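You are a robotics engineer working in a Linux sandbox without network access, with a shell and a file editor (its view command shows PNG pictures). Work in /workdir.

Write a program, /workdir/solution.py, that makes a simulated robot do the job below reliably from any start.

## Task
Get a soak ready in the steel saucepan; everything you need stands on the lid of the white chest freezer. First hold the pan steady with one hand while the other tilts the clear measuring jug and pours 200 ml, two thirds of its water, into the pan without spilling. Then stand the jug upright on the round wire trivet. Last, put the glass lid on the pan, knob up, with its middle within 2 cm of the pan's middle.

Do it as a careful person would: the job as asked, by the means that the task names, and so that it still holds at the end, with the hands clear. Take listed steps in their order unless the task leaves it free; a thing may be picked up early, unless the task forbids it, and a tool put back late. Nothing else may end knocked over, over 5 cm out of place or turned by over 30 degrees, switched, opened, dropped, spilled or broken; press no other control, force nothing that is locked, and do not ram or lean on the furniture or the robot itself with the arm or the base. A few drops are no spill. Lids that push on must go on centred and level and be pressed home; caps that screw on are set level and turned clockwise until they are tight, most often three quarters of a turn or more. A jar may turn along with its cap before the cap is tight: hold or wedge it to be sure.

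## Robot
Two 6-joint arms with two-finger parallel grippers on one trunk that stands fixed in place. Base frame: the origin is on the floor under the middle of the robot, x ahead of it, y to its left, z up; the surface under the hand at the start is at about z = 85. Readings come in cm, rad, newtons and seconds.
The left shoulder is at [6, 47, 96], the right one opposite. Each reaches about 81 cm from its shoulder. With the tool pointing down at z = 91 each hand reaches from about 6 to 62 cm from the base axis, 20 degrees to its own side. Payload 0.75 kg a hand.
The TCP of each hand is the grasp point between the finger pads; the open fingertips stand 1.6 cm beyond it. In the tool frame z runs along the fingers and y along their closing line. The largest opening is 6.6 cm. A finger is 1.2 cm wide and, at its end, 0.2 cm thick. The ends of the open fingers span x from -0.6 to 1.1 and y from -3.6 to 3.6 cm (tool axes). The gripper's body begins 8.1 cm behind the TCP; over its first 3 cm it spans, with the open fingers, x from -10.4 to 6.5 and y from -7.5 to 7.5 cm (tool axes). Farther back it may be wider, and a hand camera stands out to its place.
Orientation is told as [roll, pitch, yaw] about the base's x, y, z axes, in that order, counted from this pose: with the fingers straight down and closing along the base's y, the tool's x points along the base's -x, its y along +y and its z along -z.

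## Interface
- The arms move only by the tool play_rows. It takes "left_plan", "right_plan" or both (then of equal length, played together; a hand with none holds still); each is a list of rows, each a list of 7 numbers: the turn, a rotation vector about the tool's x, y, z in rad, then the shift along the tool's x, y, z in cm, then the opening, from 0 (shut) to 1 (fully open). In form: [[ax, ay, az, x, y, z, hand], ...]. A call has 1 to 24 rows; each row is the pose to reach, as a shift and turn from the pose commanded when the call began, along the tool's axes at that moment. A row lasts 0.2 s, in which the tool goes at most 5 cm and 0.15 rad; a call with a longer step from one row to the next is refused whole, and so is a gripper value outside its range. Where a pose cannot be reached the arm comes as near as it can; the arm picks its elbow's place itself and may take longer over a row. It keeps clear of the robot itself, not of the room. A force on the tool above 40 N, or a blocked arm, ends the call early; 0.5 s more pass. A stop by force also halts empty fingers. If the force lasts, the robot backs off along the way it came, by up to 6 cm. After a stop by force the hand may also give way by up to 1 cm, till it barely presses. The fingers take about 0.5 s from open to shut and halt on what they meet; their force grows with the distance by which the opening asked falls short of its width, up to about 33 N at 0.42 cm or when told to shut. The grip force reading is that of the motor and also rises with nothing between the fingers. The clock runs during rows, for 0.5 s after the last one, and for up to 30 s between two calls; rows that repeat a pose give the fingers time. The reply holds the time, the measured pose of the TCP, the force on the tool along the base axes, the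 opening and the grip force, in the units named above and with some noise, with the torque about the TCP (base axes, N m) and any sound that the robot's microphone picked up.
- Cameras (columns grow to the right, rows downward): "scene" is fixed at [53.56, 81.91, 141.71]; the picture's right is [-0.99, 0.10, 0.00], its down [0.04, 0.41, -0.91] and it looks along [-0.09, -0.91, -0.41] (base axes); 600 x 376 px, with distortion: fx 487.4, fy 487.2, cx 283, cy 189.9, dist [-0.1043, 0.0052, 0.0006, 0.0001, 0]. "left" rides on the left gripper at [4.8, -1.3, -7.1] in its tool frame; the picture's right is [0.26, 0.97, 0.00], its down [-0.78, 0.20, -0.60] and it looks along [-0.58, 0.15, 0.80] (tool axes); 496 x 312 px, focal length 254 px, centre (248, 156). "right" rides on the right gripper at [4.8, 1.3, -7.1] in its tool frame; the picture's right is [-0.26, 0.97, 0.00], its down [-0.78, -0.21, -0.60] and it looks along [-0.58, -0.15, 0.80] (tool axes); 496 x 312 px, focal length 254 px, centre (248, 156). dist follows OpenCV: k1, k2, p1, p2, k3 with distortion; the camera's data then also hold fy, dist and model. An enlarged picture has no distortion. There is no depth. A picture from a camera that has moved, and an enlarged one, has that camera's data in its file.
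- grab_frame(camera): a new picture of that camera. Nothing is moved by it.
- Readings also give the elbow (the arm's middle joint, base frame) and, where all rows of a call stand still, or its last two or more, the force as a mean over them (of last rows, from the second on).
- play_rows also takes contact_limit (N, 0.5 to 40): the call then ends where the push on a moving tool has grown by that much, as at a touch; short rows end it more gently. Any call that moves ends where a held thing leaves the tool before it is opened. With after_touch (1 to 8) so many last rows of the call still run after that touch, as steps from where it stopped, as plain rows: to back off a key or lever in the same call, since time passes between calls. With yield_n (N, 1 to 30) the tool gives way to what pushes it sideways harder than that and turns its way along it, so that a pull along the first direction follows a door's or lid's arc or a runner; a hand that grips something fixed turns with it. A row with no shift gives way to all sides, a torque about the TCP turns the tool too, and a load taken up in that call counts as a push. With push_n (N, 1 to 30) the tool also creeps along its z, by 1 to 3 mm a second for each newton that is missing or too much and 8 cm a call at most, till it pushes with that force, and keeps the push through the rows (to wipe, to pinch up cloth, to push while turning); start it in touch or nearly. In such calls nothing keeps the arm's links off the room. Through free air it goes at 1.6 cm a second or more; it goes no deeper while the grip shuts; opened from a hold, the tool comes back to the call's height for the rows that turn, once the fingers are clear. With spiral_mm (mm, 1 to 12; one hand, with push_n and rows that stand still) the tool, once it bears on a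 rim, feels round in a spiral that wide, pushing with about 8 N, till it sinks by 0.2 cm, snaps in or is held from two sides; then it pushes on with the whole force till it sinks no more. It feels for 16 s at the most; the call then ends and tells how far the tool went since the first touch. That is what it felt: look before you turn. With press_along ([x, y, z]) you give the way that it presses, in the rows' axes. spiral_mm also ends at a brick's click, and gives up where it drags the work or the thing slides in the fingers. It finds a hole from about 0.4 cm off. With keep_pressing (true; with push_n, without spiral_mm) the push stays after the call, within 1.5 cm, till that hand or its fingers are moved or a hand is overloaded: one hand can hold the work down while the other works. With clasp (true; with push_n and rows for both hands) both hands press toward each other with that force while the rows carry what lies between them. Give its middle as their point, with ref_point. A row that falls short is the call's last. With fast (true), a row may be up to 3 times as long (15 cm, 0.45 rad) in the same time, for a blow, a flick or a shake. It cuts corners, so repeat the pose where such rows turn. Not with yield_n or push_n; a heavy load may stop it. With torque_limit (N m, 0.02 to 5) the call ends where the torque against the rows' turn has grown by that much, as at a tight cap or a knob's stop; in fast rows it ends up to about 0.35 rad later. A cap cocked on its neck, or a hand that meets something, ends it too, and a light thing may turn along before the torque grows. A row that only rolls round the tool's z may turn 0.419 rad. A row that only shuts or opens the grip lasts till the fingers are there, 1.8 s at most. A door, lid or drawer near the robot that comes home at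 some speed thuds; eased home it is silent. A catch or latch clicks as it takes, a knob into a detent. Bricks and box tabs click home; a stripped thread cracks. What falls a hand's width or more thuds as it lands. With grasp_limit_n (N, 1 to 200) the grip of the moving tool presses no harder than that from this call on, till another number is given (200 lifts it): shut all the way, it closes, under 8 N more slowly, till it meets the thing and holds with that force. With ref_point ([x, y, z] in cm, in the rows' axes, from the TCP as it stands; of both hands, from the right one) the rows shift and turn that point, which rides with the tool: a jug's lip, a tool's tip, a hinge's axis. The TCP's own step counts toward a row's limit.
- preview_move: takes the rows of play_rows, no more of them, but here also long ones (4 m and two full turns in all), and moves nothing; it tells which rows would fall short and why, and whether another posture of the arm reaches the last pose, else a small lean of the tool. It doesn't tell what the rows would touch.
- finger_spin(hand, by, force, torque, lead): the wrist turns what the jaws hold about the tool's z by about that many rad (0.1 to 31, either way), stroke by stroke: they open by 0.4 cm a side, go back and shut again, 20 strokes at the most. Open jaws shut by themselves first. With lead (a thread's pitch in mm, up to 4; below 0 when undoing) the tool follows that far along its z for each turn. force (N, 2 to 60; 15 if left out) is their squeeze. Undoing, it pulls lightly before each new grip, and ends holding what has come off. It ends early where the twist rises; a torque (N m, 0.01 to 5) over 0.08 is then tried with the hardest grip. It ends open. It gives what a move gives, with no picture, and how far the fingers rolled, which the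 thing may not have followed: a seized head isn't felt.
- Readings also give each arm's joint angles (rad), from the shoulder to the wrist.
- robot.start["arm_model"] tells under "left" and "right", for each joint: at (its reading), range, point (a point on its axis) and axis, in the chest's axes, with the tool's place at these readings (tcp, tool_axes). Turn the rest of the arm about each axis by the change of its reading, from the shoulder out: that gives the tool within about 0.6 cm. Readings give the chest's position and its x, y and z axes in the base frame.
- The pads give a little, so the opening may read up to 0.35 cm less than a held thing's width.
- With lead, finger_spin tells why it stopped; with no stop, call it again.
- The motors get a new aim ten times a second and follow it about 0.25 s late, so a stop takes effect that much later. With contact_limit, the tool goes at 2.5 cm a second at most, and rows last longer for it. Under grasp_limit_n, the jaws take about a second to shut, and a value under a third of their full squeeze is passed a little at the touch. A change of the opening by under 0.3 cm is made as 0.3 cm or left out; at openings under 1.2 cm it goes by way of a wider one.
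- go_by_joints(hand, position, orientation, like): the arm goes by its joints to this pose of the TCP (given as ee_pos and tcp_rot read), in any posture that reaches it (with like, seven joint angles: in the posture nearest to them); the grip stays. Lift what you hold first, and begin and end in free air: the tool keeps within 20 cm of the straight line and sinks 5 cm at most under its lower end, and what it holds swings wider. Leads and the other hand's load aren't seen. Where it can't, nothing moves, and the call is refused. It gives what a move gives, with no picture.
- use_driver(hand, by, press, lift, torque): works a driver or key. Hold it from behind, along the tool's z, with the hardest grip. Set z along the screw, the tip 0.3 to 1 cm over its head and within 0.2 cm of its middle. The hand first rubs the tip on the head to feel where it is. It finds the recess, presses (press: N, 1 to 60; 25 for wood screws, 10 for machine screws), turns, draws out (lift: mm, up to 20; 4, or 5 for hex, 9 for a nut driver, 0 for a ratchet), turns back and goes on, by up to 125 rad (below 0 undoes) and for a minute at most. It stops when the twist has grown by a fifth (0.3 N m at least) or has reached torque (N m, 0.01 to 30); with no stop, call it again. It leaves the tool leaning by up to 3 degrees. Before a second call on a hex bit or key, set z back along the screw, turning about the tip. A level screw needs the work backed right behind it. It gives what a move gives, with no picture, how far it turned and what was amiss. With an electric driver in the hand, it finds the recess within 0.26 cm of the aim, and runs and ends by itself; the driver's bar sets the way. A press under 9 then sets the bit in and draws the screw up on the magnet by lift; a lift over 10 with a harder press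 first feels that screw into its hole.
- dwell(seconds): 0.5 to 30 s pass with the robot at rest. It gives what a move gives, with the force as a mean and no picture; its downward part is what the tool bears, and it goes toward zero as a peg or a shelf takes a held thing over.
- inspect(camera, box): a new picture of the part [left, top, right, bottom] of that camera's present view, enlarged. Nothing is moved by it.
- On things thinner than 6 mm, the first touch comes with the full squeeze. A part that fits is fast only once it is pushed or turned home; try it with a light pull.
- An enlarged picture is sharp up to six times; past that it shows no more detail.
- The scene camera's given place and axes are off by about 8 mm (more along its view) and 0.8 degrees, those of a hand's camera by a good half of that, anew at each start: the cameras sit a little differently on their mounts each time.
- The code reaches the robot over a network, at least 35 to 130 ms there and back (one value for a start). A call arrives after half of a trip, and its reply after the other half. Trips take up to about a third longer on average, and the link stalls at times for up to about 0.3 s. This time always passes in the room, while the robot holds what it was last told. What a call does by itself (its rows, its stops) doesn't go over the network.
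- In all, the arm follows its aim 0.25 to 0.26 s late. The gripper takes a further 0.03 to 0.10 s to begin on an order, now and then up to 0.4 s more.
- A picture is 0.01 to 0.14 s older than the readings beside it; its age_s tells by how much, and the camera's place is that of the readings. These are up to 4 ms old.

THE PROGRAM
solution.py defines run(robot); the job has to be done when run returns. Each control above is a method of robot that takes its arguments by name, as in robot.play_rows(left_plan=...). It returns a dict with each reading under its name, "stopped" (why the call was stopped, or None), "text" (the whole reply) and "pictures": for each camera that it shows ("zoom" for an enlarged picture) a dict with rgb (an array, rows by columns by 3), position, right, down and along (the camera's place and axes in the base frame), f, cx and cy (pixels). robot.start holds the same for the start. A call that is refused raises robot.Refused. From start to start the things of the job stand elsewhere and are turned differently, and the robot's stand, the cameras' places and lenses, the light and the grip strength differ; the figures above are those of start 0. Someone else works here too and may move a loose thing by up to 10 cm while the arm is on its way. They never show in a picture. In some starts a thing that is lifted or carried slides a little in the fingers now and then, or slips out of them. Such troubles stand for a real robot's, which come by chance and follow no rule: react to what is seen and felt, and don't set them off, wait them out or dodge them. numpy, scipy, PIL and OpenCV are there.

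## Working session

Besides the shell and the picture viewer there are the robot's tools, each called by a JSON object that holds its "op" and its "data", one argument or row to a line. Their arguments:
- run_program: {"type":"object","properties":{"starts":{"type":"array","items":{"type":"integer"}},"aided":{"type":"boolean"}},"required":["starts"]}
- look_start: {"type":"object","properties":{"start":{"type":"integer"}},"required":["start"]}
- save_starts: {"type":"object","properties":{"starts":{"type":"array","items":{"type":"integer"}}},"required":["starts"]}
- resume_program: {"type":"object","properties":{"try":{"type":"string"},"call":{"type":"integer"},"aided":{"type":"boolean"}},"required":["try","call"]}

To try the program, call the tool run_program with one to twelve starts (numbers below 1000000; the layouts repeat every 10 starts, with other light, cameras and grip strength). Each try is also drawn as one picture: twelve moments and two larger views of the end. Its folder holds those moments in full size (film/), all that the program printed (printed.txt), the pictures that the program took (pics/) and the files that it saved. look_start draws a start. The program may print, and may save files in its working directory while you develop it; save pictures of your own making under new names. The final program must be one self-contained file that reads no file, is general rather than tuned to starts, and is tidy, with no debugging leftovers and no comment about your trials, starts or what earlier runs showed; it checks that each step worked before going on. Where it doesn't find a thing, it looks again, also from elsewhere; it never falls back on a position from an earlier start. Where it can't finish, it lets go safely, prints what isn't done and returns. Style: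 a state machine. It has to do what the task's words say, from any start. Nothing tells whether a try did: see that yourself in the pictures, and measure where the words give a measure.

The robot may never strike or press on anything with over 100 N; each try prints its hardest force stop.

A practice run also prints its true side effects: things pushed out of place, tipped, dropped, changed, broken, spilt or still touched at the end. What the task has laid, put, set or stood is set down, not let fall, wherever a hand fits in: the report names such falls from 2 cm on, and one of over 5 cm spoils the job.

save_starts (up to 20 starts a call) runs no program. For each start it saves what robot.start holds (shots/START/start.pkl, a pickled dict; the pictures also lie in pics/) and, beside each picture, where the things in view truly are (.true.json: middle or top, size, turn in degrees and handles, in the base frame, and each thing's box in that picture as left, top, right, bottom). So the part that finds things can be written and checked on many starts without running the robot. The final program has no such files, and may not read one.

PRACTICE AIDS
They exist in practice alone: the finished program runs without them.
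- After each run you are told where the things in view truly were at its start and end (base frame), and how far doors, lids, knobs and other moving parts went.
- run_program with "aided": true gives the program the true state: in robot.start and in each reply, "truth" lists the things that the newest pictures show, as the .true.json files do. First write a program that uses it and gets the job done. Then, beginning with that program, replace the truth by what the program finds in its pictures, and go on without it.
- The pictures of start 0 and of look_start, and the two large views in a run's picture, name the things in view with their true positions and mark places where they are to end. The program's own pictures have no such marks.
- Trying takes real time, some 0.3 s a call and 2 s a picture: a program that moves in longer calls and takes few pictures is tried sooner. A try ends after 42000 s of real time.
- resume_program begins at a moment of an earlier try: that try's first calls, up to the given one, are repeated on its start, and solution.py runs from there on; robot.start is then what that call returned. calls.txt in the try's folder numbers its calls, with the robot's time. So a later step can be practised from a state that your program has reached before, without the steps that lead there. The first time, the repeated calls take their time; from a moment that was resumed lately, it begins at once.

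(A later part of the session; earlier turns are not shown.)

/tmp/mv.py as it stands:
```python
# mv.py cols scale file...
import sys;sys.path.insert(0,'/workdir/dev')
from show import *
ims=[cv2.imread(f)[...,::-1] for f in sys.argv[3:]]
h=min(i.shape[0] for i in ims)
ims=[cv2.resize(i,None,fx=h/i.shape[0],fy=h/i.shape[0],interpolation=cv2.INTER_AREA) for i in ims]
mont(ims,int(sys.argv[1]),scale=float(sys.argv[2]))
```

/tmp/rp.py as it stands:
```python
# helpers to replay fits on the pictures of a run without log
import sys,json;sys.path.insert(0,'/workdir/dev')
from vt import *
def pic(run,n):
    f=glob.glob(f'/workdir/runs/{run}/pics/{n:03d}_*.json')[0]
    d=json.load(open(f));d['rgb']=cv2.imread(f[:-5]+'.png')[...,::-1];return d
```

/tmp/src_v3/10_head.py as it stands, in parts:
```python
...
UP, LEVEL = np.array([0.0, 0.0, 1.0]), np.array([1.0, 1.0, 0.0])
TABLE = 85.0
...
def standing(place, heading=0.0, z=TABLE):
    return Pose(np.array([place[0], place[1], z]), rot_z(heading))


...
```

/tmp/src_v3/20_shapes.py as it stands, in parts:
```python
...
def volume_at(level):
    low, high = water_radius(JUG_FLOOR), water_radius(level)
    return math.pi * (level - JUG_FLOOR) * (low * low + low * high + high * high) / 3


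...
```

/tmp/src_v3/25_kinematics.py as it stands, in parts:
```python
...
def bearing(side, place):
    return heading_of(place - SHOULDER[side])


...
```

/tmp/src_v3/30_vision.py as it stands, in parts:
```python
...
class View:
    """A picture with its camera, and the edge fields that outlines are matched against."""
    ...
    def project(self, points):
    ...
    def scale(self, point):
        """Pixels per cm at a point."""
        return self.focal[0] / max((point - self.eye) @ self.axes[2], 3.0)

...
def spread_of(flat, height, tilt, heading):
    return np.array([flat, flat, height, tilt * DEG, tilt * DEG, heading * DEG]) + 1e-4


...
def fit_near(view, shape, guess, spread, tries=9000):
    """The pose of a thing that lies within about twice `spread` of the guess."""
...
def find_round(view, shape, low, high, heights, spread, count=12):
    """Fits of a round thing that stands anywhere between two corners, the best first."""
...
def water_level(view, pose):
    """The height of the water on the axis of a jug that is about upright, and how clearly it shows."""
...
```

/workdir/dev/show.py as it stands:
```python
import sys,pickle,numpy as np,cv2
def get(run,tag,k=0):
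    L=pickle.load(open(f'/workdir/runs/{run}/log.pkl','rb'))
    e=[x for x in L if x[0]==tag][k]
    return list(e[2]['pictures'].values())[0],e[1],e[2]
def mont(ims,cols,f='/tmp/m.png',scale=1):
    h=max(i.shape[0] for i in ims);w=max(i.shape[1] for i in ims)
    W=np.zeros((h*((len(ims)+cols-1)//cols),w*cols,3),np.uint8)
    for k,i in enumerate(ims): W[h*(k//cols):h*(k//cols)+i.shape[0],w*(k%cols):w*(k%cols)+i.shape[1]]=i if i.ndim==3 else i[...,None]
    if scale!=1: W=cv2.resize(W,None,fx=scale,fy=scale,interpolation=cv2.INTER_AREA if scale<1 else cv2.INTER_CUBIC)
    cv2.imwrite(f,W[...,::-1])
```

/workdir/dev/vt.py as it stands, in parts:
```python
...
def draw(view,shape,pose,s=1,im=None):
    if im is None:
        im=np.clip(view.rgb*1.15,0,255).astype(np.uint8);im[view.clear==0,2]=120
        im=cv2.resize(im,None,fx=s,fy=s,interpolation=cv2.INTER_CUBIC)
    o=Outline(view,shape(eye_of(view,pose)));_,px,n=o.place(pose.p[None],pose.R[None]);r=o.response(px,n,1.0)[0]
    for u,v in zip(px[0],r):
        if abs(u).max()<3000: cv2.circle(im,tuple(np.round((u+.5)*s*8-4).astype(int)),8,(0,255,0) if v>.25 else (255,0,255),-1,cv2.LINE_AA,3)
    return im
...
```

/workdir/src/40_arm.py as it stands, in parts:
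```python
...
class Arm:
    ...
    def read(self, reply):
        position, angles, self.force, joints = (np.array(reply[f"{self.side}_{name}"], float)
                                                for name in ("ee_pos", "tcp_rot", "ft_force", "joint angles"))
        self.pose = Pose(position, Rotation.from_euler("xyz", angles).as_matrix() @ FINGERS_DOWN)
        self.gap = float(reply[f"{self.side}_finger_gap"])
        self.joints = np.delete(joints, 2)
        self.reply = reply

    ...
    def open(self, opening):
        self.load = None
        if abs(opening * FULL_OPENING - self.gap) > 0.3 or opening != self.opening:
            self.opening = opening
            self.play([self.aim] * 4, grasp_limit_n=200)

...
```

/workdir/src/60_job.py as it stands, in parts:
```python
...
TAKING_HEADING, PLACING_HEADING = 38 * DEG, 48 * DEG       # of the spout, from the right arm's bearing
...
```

View /tmp/m.png

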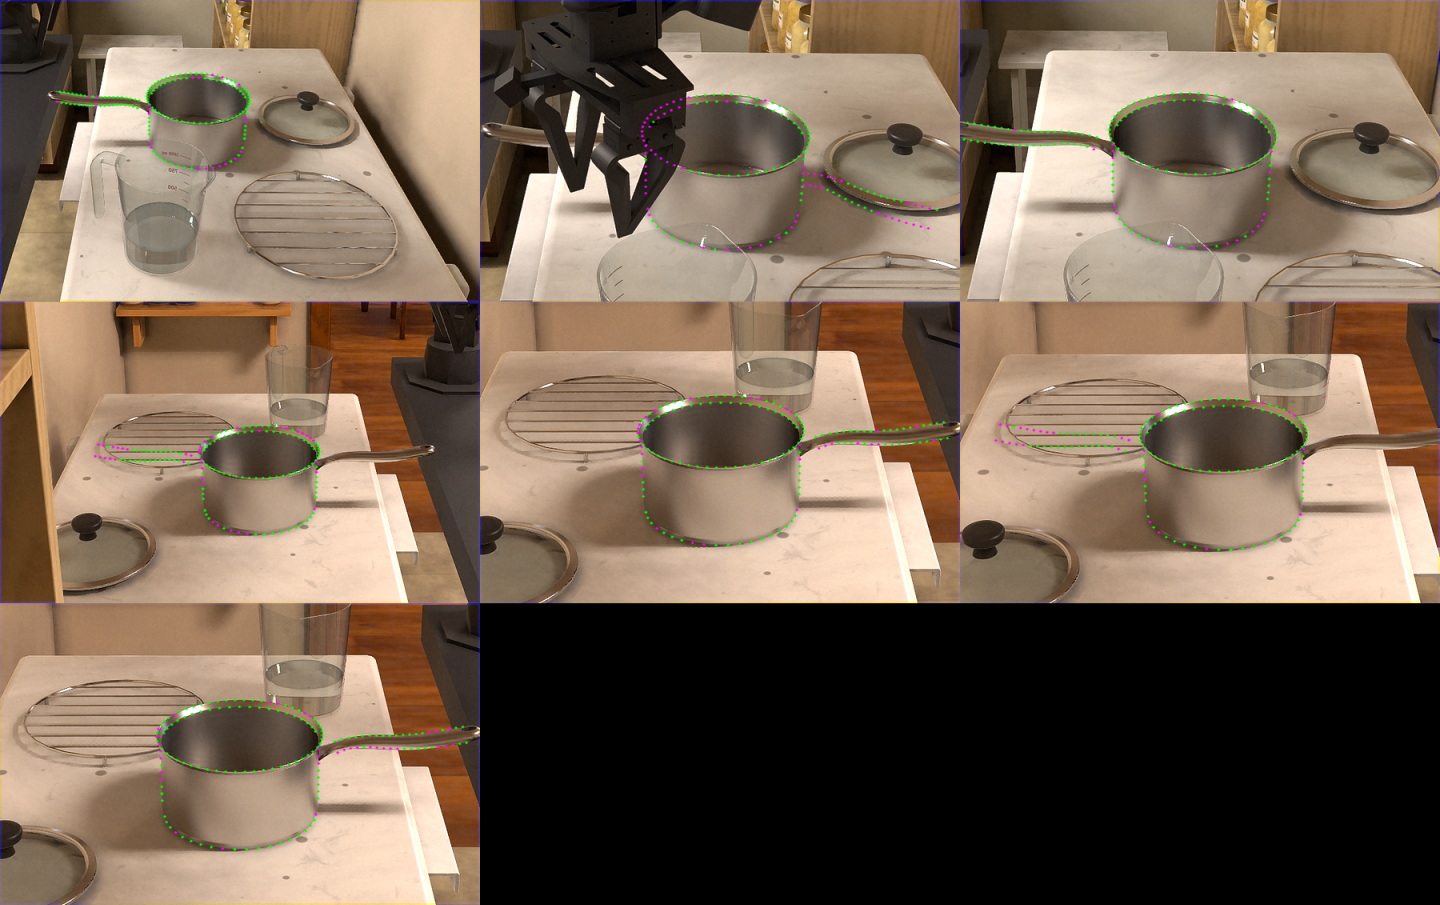

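```bash
cd /workdir; A=runs/024_start303/pics; python3 /tmp/mv.py 3 0.85 $A/112_zoom.png $A/118_zoom.png $A/123_zoom.png $A/130_zoom.png $A/133_zoom.png $A/137_zoom.png $A/142_zoom.png $A/165_right.png $A/220_right.png
```

```text
(no output)
```

View /tmp/m.png

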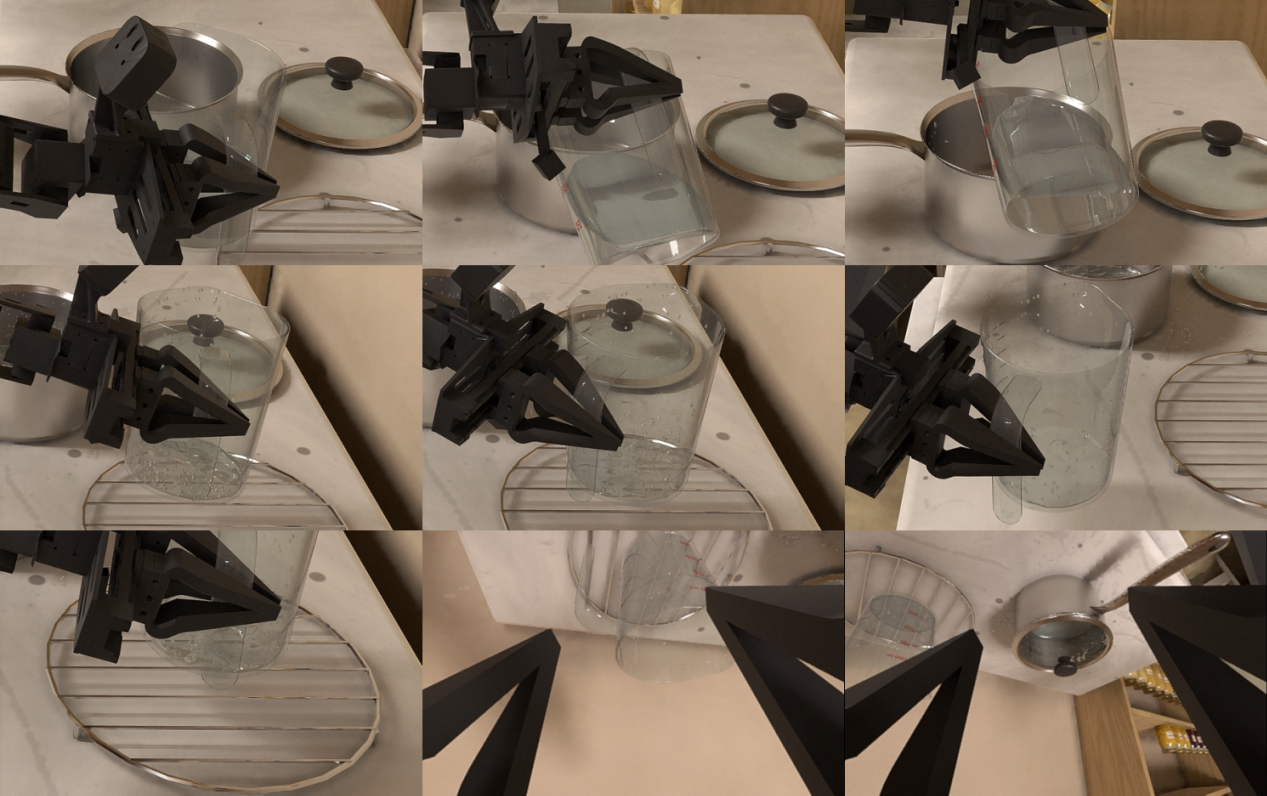

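```bash
cd /workdir; ls runs/024_start300/pics | grep png | tr '\n' ' '; python3 - <<'E'
exec(open('/tmp/rp.py').read())
ims=[]
for r,n,b in(('024_start303',130,(120,170,400,370)),('024_start303',133,(150,170,430,370)),('024_start303',137,(150,170,430,370)),('024_start303',160,None),('024_start303',172,None),('024_start307',129,None),('024_start303',193,None),('024_start303',220,(0,40,200,200)),('024_start303',190,None)):
    im=pic(r,n)['rgb']
    if b: im=im[b[1]:b[3],b[0]:b[2]]
    ims.append(cv2.resize(im,(560,int(560*im.shape[0]/im.shape[1])),interpolation=cv2.INTER_CUBIC))
mont(ims,3,scale=.9)
E
```

```text
000_left.png 000_right.png 000_scene.png 001_left.png 002_right.png 003_scene.png 005_zoom.png 006_zoom.png 007_zoom.png 008_zoom.png 009_zoom.png 010_zoom.png 011_zoom.png 012_zoom.png 013_zoom.png 014_zoom.png 017_right.png 018_zoom.png 020_left.png 025_left.png 027_left.png 028_zoom.png 037_right.png 040_right.png 042_right.png 043_zoom.png 052_zoom.png 054_zoom.png 058_zoom.png 060_zoom.png 063_zoom.png 065_zoom.png 073_zoom.png 075_zoom.png 079_zoom.png 081_zoom.png 083_zoom.png 085_zoom.png 093_zoom.png 094_zoom.png 096_zoom.png 099_zoom.png 113_zoom.png 114_zoom.png 119_right.png 127_zoom.png 128_zoom.png 131_left.png 138_left.png 142_left.png 143_zoom.png 147_zoom.png 150_right.png 156_right.png 159_right.png 163_right.png 178_right.png 
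```

View /tmp/m.png

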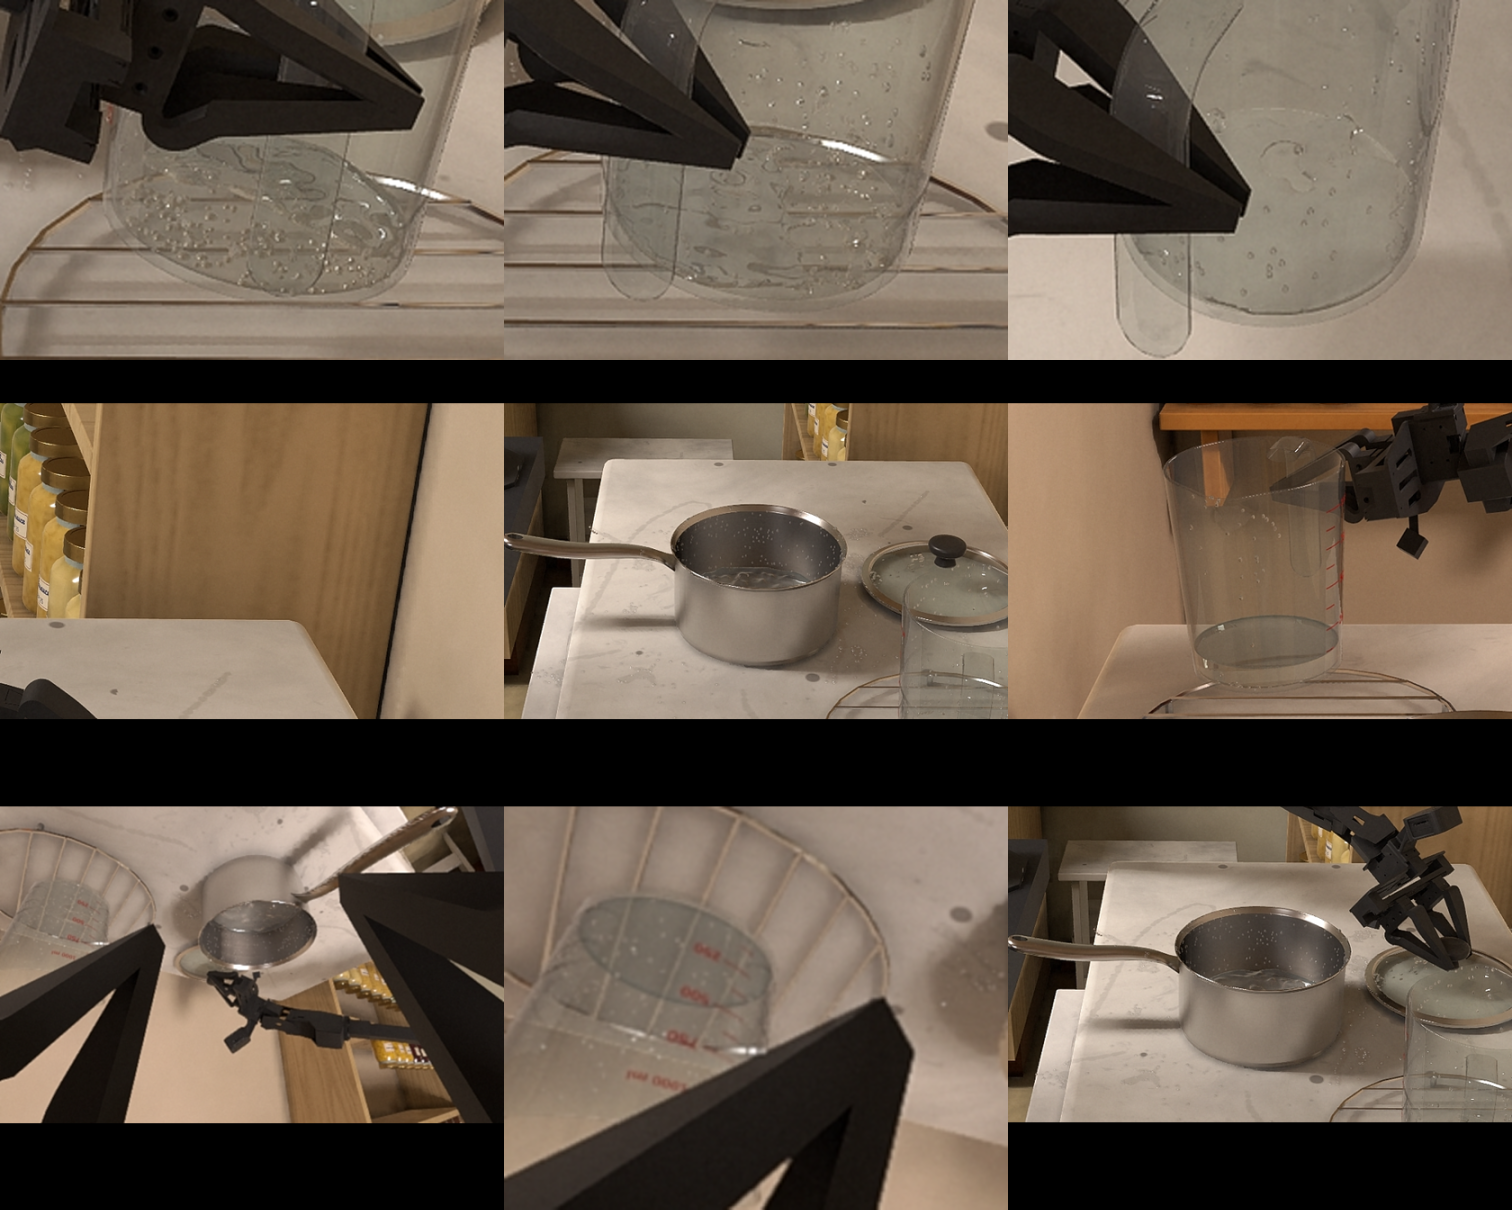

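```bash
cd /workdir; A=runs/024_start303/pics; B=runs/024_start300/pics; C=runs/024_start307/pics; python3 /tmp/mv.py 2 1.2 $A/172_zoom.png $A/173_zoom.png $B/127_zoom.png $B/093_zoom.png $C/166_zoom.png $B/073_zoom.png
```

```text
(no output)
```

View /tmp/m.png

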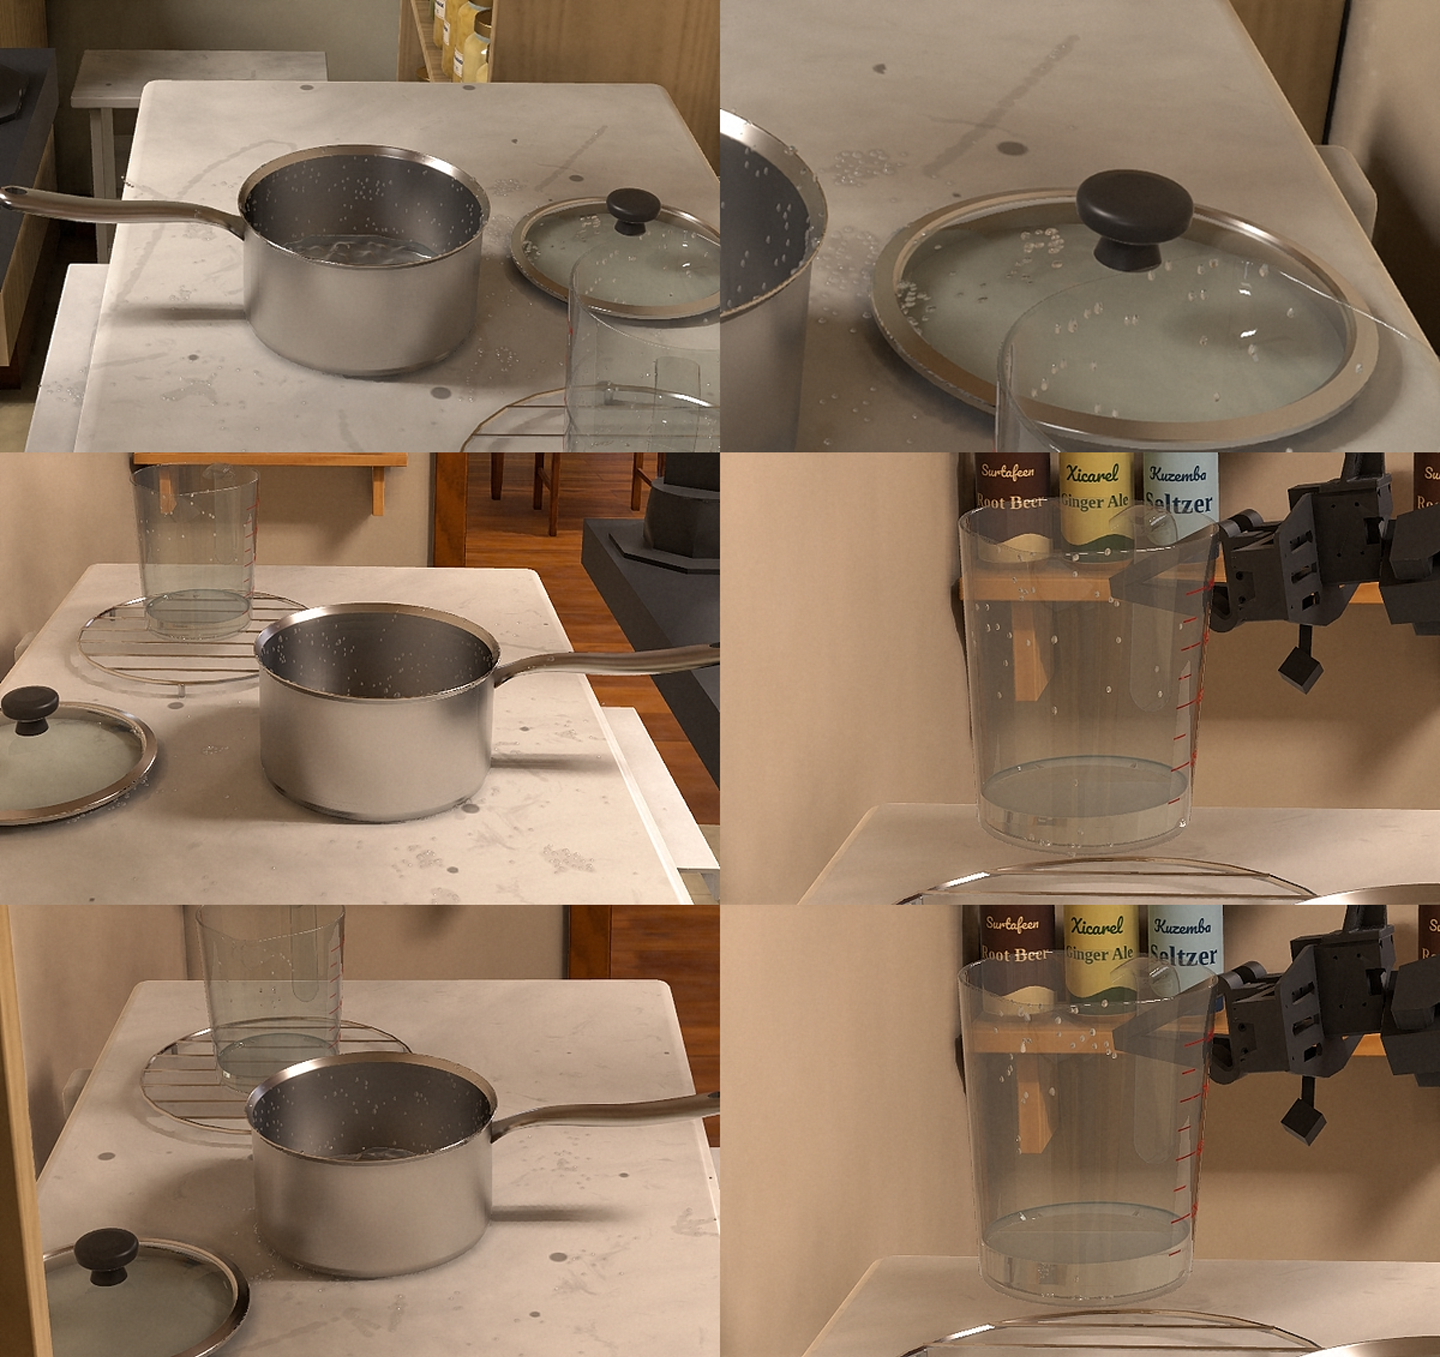

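```bash
cd /workdir; ls runs | tr '\n' ' '; echo; for r in runs/*; do if grep -q -i 'pour\|tilt' $r/printed.txt 2>/dev/null; then echo "$r $(stat -c %y $r/printed.txt | cut -c9-16) $(wc -c < $r/printed.txt)"; fi; done | head -50; ls dev; ls /tmp/*.py | tr '\n' ' '
```

```text
002_start9 003_start9 004_start1 005_start0 006_start0 006_start1 006_start2 006_start4 007_start12 007_start16 007_start17 007_start18 007_start3 007_start5 007_start8 007_start9 008_start100 008_start101 008_start102 008_start103 008_start104 008_start105 008_start106 008_start107 008_start108 008_start109 009_start102 010_start102 011_start102 012_start102 013_start102 014_start102 015_start108 016_start113 016_start115 016_start117 016_start118 016_start119 018_start120 019_start120 020_start120 021_start118 021_start120 021_start121 021_start124 021_start126 022_start130 022_start134 023_start132 023_start137 024_start300 024_start303 024_start307 
runs/002_start9 30 13:47 3268
runs/004_start1 30 14:44 5180
runs/005_start0 30 18:47 2912
runs/006_start0 30 21:48 2045
runs/006_start1 30 21:39 2026
runs/006_start2 30 21:50 2069
runs/006_start4 30 21:45 2021
runs/007_start16 30 21:58 1422
runs/007_start17 30 21:57 1092
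runs/007_start18 30 21:59 1156
runs/007_start3 30 21:59 1156
runs/008_start100 30 23:00 348
runs/008_start101 30 23:01 533
runs/008_start102 30 23:07 285
runs/008_start103 30 23:01 309
runs/008_start104 30 22:59 285
runs/008_start105 30 23:04 309
runs/008_start106 30 22:59 285
runs/008_start107 30 23:01 309
runs/008_start108 30 23:53 694
runs/008_start109 30 23:01 309
runs/009_start102 31 00:12 585
runs/010_start102 31 00:18 1275
runs/011_start102 31 00:30 857
runs/012_start102 31 00:35 1019
runs/013_start102 31 00:39 736
runs/014_start102 31 00:45 1370
runs/015_start108 31 02:26 1313
runs/016_start113 31 03:03 149
runs/016_start115 31 03:04 166
runs/016_start117 31 03:02 132
runs/016_start118 31 03:03 150
runs/016_start119 31 03:02 132
runs/018_start120 31 03:46 1408
runs/021_start118 31 05:25 429
runs/021_start120 31 05:00 322
runs/021_start121 31 04:58 322
runs/021_start124 31 05:20 617
runs/021_start126 31 05:09 322
runs/023_start132 31 09:34 881
runs/023_start137 31 07:18 514
runs/024_start300 31 15:26 160
runs/024_start303 31 15:40 195
runs/024_start307 31 15:24 207
base.py
calib.py
camfix.pkl
hooks.py
joint.py
kin.py
lg.py
mock.py
mont.py
mot.py
rect.py
show.py
slack.py
vt.py
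weir.py
/tmp/a.py /tmp/aim.py /tmp/b.py /tmp/body.py /tmp/c.py /tmp/cams.py /tmp/d.py /tmp/dev_nopour.py /tmp/di.py /tmp/e.py /tmp/e1.py /tmp/e2.py /tmp/e3.py /tmp/e4.py /tmp/e5.py /tmp/edit1.py /tmp/ev.py /tmp/f.py /tmp/g.py /tmp/gb.py /tmp/h.py /tmp/hs.py /tmp/i.py /tmp/i2.py /tmp/jt.py /tmp/kh.py /tmp/lay.py /tmp/lc.py /tmp/lp.py /tmp/lp2.py /tmp/lt.py /tmp/mc.py /tmp/mv.py /tmp/p.py /tmp/pe.py /tmp/pt.py /tmp/rel.py /tmp/rp.py /tmp/sc.py /tmp/sd.py /tmp/so.py /tmp/v1.py /tmp/w.py /tmp/wl.py 
```

```bash
cd /workdir; cat dev/weir.py | head -50; cat runs/002_start9/printed.txt | cut -c1-200 | tail -22; grep -n -i 'pour\|tilt' runs/005_start0/solution.py | head -20; tail -14 runs/005_start0/printed.txt | cut -c1-200
```

```text
import sys;sys.path.insert(0,'/workdir/dev')
from vt import *
zs=np.arange(.35,14.45,.05)+.025
def held(th,h,zc=13.0):
    # water surface h above the crest (wall point at height zc on the spout side), tilt th
    th=th*DEG;r=water_radius(zs);top=-water_radius(zc)*np.sin(th)+zc*np.cos(th)+h
    x0=np.clip((zs*np.cos(th)-top)/np.sin(th)/r,-1,1) # wet where x>x0*r
    return np.sum(r*r*(np.arccos(x0)-x0*np.sqrt(1-x0*x0)))*.05
if __name__=='__main__':
    for th in (50,55,58,60,62,65,68,70,72,74,75,76,77,78,80):
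        print(th,[int(held(th,h)) for h in (0,.3,.6,.9,1.2)],[int(held(th,h,14.45)) for h in (0,.3,.6,.9,1.2)])
[{'name': 'saucepan', 'centre': [38.7, 7.2, 89.9], 'size': [34.4, 17.8, 9.7], 'yaw': 180.0, 'tilt': 0, 'foot_top_z': [85.0, 94.7], 'handles': [[27.8, 7.2, 93.5]]}, {'name': 'measuring jug', 'centre': 
{'stopped': None, 'text': 'clock: 1.5\nleft_ee_pos: [26.11, 12.81, 114.97]\nleft_tcp_rot: [0.01, 0.003, -0.001]\nleft_ft_force: [1.8, -1.6, 1.5]\nleft_mean force: [1.56, -1.62, 2.08]\nleft_ft_torque: 
82:    c=np.array(o['centre']);h=np.array(o['handles'][0])-c;t=o['tilt']*D
95:        print(t,Rr.r['clock'],Rr.p,'aim',Rr.ap-Rr.p,'q',Rr.q,'gap',Rr.gap,'tilt',o['tilt'],'yaw',o['yaw'],'base',p,'lip',p+R@LIP-pan)
shut 28.2 [ 37.43 -26.52  93.68] aim [0.22 0.11 0.73] q [ 1.09  0.17  2.32 -1.49  1.18  2.45] gap 0.46 tilt 0 yaw -113.0 base [ 40.55 -18.22  85.06] lip [ -3.58 -23.8   14.6 ]
lift 32.9 [ 37.53 -26.35  97.94] aim [0.07 0.11 1.54] q [ 1.09  0.06  2.28 -1.44  1.2   2.29] gap 0.46 tilt 3 yaw -111.0 base [ 40.07 -18.35  88.7 ] lip [ -4.03 -23.15  17.86]
52 44.5 [ 55.88  -3.23 108.16] aim [-0.09  0.07  2.14] q [ 0.89  0.52  1.23 -1.33  0.59  0.58] gap 0.46 tilt 52 yaw -59.0 base [56.11 -5.98 94.97] lip [ 0.91 -4.54 13.15]
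55 46.3 [ 55.58  -1.25 108.45] aim [-0.13  0.06  2.19] q [ 0.94  0.61  1.09 -1.31  0.72  0.5 ] gap 0.46 tilt 55 yaw -62.0 base [56.02 -4.66 95.24] lip [ 1.48 -2.68 12.57]
58 48.9 [ 55.28  -0.64 108.78] aim [-0.18 -0.    2.15] q [ 0.95  0.63  1.05 -1.32  0.76  0.45] gap 0.46 tilt 58 yaw -62.0 base [56.05 -4.6  95.71] lip [ 1.46 -2.52 12.21]
62 52.0 [ 54.82   0.06 109.11] aim [-0.16 -0.03  2.2 ] q [ 0.97  0.64  1.02 -1.33  0.78  0.39] gap 0.44 tilt 62 yaw -61.0 base [56.   -4.54 96.3 ] lip [ 1.13 -2.55 11.67]
66 55.4 [ 54.42   0.87 109.56] aim [-0.16 -0.08  2.17] q [ 0.99  0.67  0.98 -1.35  0.81  0.34] gap 0.44 tilt 66 yaw -61.0 base [55.94 -4.51 96.92] lip [ 1.08 -2.53 11.15]
70 58.8 [ 54.11   1.57 110.28] aim [-0.29 -0.01  1.92] q [ 1.01  0.69  0.93 -1.38  0.85  0.27] gap 0.44 tilt 70 yaw -61.0 base [56.08 -4.65 97.95] lip [ 1.26 -2.75 11.05]
wait 60.6 [ 54.11   1.59 110.31] aim [-0.29 -0.03  1.89] q [ 1.01  0.69  0.93 -1.38  0.85  0.27] gap 0.44 tilt 70 yaw -62.0 base [55.98 -4.61 98.05] lip [ 1.41 -2.57 11.15]
back 62.8 [ 55.74  -1.06 108.15] aim [-0.53 -0.19  2.62] q [ 0.94  0.63  1.06 -1.31  0.74  0.48] gap 0.44 tilt 56 yaw -63.0 base [56.19 -4.68 94.93] lip [ 1.88 -2.53 11.98]
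up 69.5 [ 55.93 -16.49 101.  ] aim [-0.08 -0.35  3.25] q [ 0.73  0.34  1.72 -1.66  0.55  1.97] gap 0.44 tilt 4 yaw -88.0 base [55.05 -8.11 92.06] lip [  7.78 -13.1   21.6 ]
up 71.3 [ 55.92 -16.52 101.04] aim [-0.07 -0.32  3.21] q [ 0.73  0.34  1.72 -1.67  0.55  1.98] gap 0.44 tilt 4 yaw -88.0 base [54.93 -8.11 92.06] lip [  7.57 -13.1   21.6 ]
up 75.0 [ 55.9  -16.58 101.07] aim [-0.05 -0.26  3.18] q [ 0.73  0.34  1.72 -1.67  0.55  1.98] gap 0.44 tilt 4 yaw -88.0 base [54.95 -8.3  92.04] lip [  7.67 -13.11  21.49]
up 81.8 [ 55.89 -16.65 101.2 ] aim [-0.04 -0.19  3.05] q [ 0.73  0.34  1.72 -1.67  0.55  1.98] gap 0.44 tilt 4 yaw -88.0 base [54.95 -8.2  92.26] lip [  7.68 -13.21  21.81]
```

```bash
cd /workdir; tail -30 runs/004_start1/printed.txt | cut -c1-170; grep -n -i 'pour\|tilt' runs/004_start1/solution.py | head -20; for r in runs/024_* runs/021_* runs/023_*; do echo $r $(stat -c %y $r/solution.py | cut -c12-19) $(stat -c %y $r/printed.txt | cut -c12-19) $(stat -c %y $r/film.png | cut -c12-19); done
```

```text
     {'centre': [55.5, 1.9, 104.6], 'size': [17.3, 12.0, 14.5], 'yaw': -43.0, 'tilt': 79, 'foot_top_z': [94.5, 114.7], 'handles': [[56.2, 1.4, 112.6]]}
76 74.9 [ 54.23   2.26 112.98] aim [6.8  0.32 1.61] q [ 0.99  0.64  1.   -1.53  0.71  0.24] gap 0.93 32.7 F [2.9 4.6 2.8]
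     {'centre': [55.5, 2.1, 105.2], 'size': [17.3, 12.0, 14.5], 'yaw': -41.0, 'tilt': 82, 'foot_top_z': [95.4, 114.9], 'handles': [[55.9, 2.0, 113.2]]}
clock: 74.9
left_ee_pos: [27.08, 12.18, 93.38]
left_tcp_rot: [0.005, -0.438, 0.007]
left_ft_force: [-0.4, 1.3, 0.1]
left_mean force: [-0.22, 0.55, -0.07]
left_ft_torque: [-0.01, -0.01, 0.02]
left_finger_gap: 2.21
left_finger_force: 13.1
left_joint angles: [1.225, 0.148, 0.0, 1.883, -0.49, 1.018, 1.475]
left_elbow: [9.5, 37.27, 124.79]
right_ee_pos: [54.23, 2.26, 112.98]
right_tcp_rot: [-1.491, -0.225, 1.828]
right_ft_force: [2.9, 4.6, 2.8]
right_mean force: [4.39, 4.78, 2.94]
right_ft_torque: [0.1, 0.16, 0.26]
right_finger_gap: 0.93
right_finger_force: 32.7
right_joint angles: [0.986, 0.639, 0.0, 0.997, -1.527, 0.71, 0.236]
right_elbow: [18.51, -28.1, 116.49]
chest position: [0.01, 0.0, 96.0]
chest axes: [[1.0, 0.0, 0.0], [0.0, 1.0, 0.0], [0.0, 0.0, 1.0]]
50 81.4 [ 57.86  -3.39 109.29] aim [7.69 0.48 4.51] q [ 0.84  0.54  1.2  -1.41  0.49  0.61] gap 0.93 33.3 F [ 1.5  3.1 -9.1]
     {'centre': [56.9, -0.4, 101.4], 'size': [17.3, 12.0, 14.5], 'yaw': -50.0, 'tilt': 56, 'foot_top_z': [89.9, 112.9], 'handles': [[59.5, -3.3, 108.5]]}
30 87.1 [ 61.59  -9.72 107.55] aim [8.97 1.75 2.55] q [ 0.65  0.47  1.33 -1.32  0.21  0.84] gap 0.93 33.4 F [-7.2 -6.2 -0.4]
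     {'centre': [59.2, -4.4, 100.7], 'size': [17.3, 12.0, 14.5], 'yaw': -52.0, 'tilt': 36, 'foot_top_z': [89.7, 111.7], 'handles': [[63.0, -9.2, 106.0]]}
0 92.8 [ 63.41 -12.29 102.08] aim [11.38  0.55 -2.97] q [ 0.55  0.52  1.44 -3.04  0.12  2.93] gap 0.93 33.3 F [0.8 0.6 3.5]
     {'centre': [59.9, -4.4, 98.0], 'size': [17.3, 12.0, 14.5], 'yaw': -53.0, 'tilt': 14, 'foot_top_z': [88.6, 107.5], 'handles': [[64.4, -10.5, 100.6]]}
runs/024_start300 14:32:42 15:26:33 00:00:00
runs/024_start303 14:32:53 15:40:23 00:00:00
runs/024_start307 14:32:42 15:24:30 00:00:00
runs/021_start118 04:10:04 05:25:19 00:00:00
runs/021_start120 04:10:04 05:00:24 00:00:00
runs/021_start121 04:10:18 04:58:24 00:00:00
runs/021_start124 04:10:05 05:20:57 00:00:00
runs/021_start126 04:10:05 05:09:03 00:00:00
runs/023_start132 05:52:06 09:34:44 00:00:00
runs/023_start137 05:51:51 07:18:49 00:00:00
```

```bash
cd /workdir; ls runs/005_start0/pics | grep png | tr '\n' ' '; ls runs/005_start0/film | tr '\n' ' '; tail -32 runs/005_start0/calls.txt | tr '\n' ';'; nproc
```

```text
000_left.png 000_right.png 000_scene.png 001_zoom.png 011_zoom.png 017_right.png 020_right.png 022_right.png 028_zoom.png 030_zoom.png 036_zoom.png 037_right.png 044_zoom.png 046_zoom.png 049_zoom.png 051_zoom.png 054_zoom.png 056_zoom.png 059_zoom.png 061_zoom.png 066_zoom.png 068_zoom.png 071_zoom.png 074_zoom.png 079_left.png 00_0s.png 01_6s.png 02_17s.png 03_23s.png 04_28s.png 05_43s.png 06_49s.png 07_61s.png 08_67s.png 09_75s.png 10_87s.png 11_87s.png 34 40.6 s play_rows;35 43.2 s play_rows;36 44.5 s play_rows;37 44.6 s inspect;38 46.3 s play_rows;39 46.4 s inspect;40 48.9 s play_rows;41 49.0 s inspect;42 52.0 s play_rows;43 52.2 s inspect;44 55.4 s play_rows;45 55.5 s inspect;46 58.8 s play_rows;47 58.9 s inspect;48 60.6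 s dwell;49 60.7 s inspect;50 62.8 s play_rows;51 62.9 s inspect;52 64.2 s play_rows;53 66.9 s play_rows;54 69.5 s play_rows;55 69.7 s inspect;56 71.3 s dwell;57 71.4 s inspect;58 75.0 s dwell;59 75.1 s inspect;60 81.8 s dwell;61 81.9 s inspect;62 83.5 s play_rows;63 85.4 s play_rows;64 87.1 s go_by_joints;65 87.2 s grab_frame;2
```

```bash
cd /workdir; A=runs/005_start0/pics; python3 /tmp/mv.py 3 0.85 $A/046_zoom.png $A/049_zoom.png $A/051_zoom.png $A/054_zoom.png $A/056_zoom.png $A/059_zoom.png $A/061_zoom.png $A/066_zoom.png $A/074_zoom.png
```

```text
(no output)
```

View /tmp/m.png

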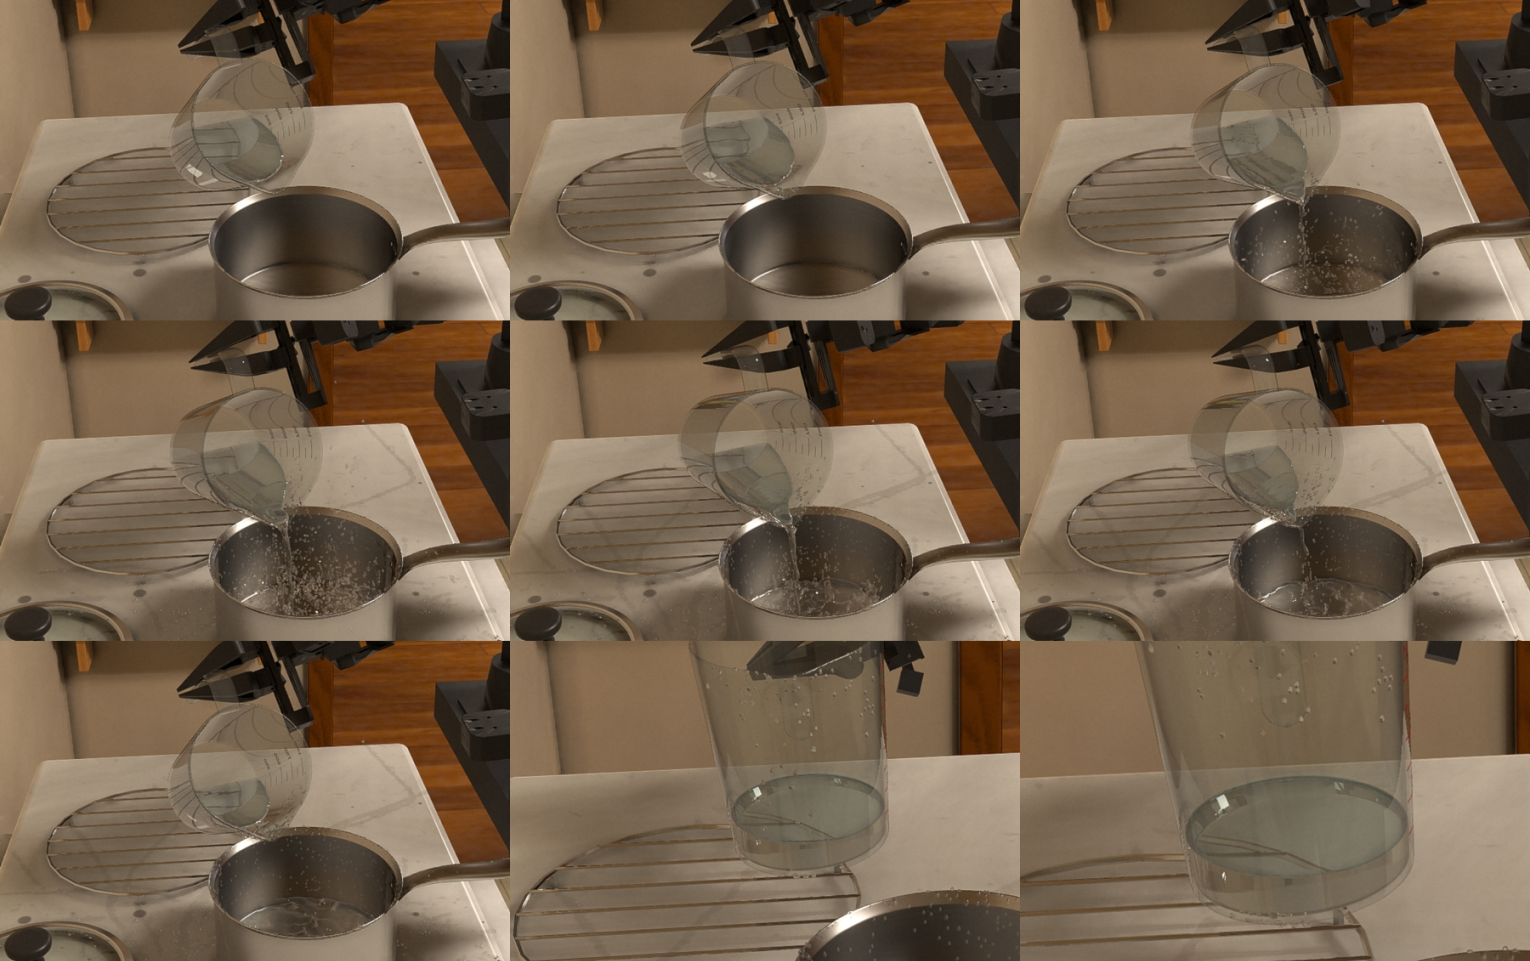

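```bash
cd /workdir; cat > /tmp/fin.py <<'E'
# water in the jug in the first and the last frame of each try's film
exec(open('/tmp/rp.py').read())
ims=[]
def up(run,f,place,k=4):
    d=pic(run,3);im=cv2.imread(f)[...,::-1];s=im.shape[1]/600
    v=View(d);c=v.project(place);r=int(13*v.scale(place))
    M=np.array([[k/s,0,-(c[0]-r)*k+(k/s-1)/2],[0,k/s,-(c[1]-r)*k+(k/s-1)/2]])
    d=dict(d);d['rgb']=cv2.warpAffine(im,M,(2*r*k,2*r*k),flags=cv2.INTER_CUBIC)
    d['f']*=k;d['fy']*=k;d['cx']=(d['cx']-c[0]+r)*k;d['cy']=(d['cy']-c[1]+r)*k
    return View(d)
for run in sorted(os.path.basename(r) for p in sys.argv[1:] for r in glob.glob('/workdir/runs/'+p)):
    fs=sorted(glob.glob(f'/workdir/runs/{run}/film/*.png'));n=int(run.split('start')[1])
    ty={0:-10,1:-15,2:-20,3:-15,4:-20,5:-15,6:-10,7:-10,8:-20,9:-15}
    v=View(pic(run,3));t=find_round(v,round_trivet,(55,-28),(72,0),[TABLE],spread_of(3,1,.7,.1))[0]
    v=up(run,fs[-1],t.p+8*UP,2)
    g=standing(t.p,bearing('right',t.p)+PLACING_HEADING,t.p[2]+1.5)
    fit=fit_near(v,partial(jug,level=1.7),g,spread_of(2,.5,.7,8),20000)
    lv,cl=water_level(v,fit)
    print(run,'fit',round(fit.score,2),'left',round(volume_at(lv)),'clarity',round(cl,2),'|',' '.join(l[:11] for l in open(f'/workdir/runs/{run}/printed.txt') if l.startswith('Poured')))
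    ims.append(cv2.resize(draw(v,partial(jug,level=lv),fit,2),(380,380)))
mont(ims,4)
E
python3 /tmp/fin.py '024*' '021*' ; python3 -c "
import cv2;print(cv2.imread('/workdir/runs/024_start303/film/11_207s.png').shape)"
```

```text
021_start118 fit 0.18 left 116 clarity 0.27 | Poured 218 
021_start120 fit 0.47 left 99 clarity 0.72 | Poured 204 
021_start121 fit 0.44 left 96 clarity 0.76 | Poured 211 
021_start124 fit 0.16 left 18 clarity 0.22 | Poured 217 
021_start126 fit 0.36 left 95 clarity 0.46 | Poured 211 
024_start300 fit 0.41 left 102 clarity 0.51 | Poured 182  Poured 203 
024_start303 fit 0.18 left 92 clarity 0.61 | Poured 199 
024_start307 fit 0.11 left 107 clarity 0.24 | Poured 206 
(400, 640, 3)
```

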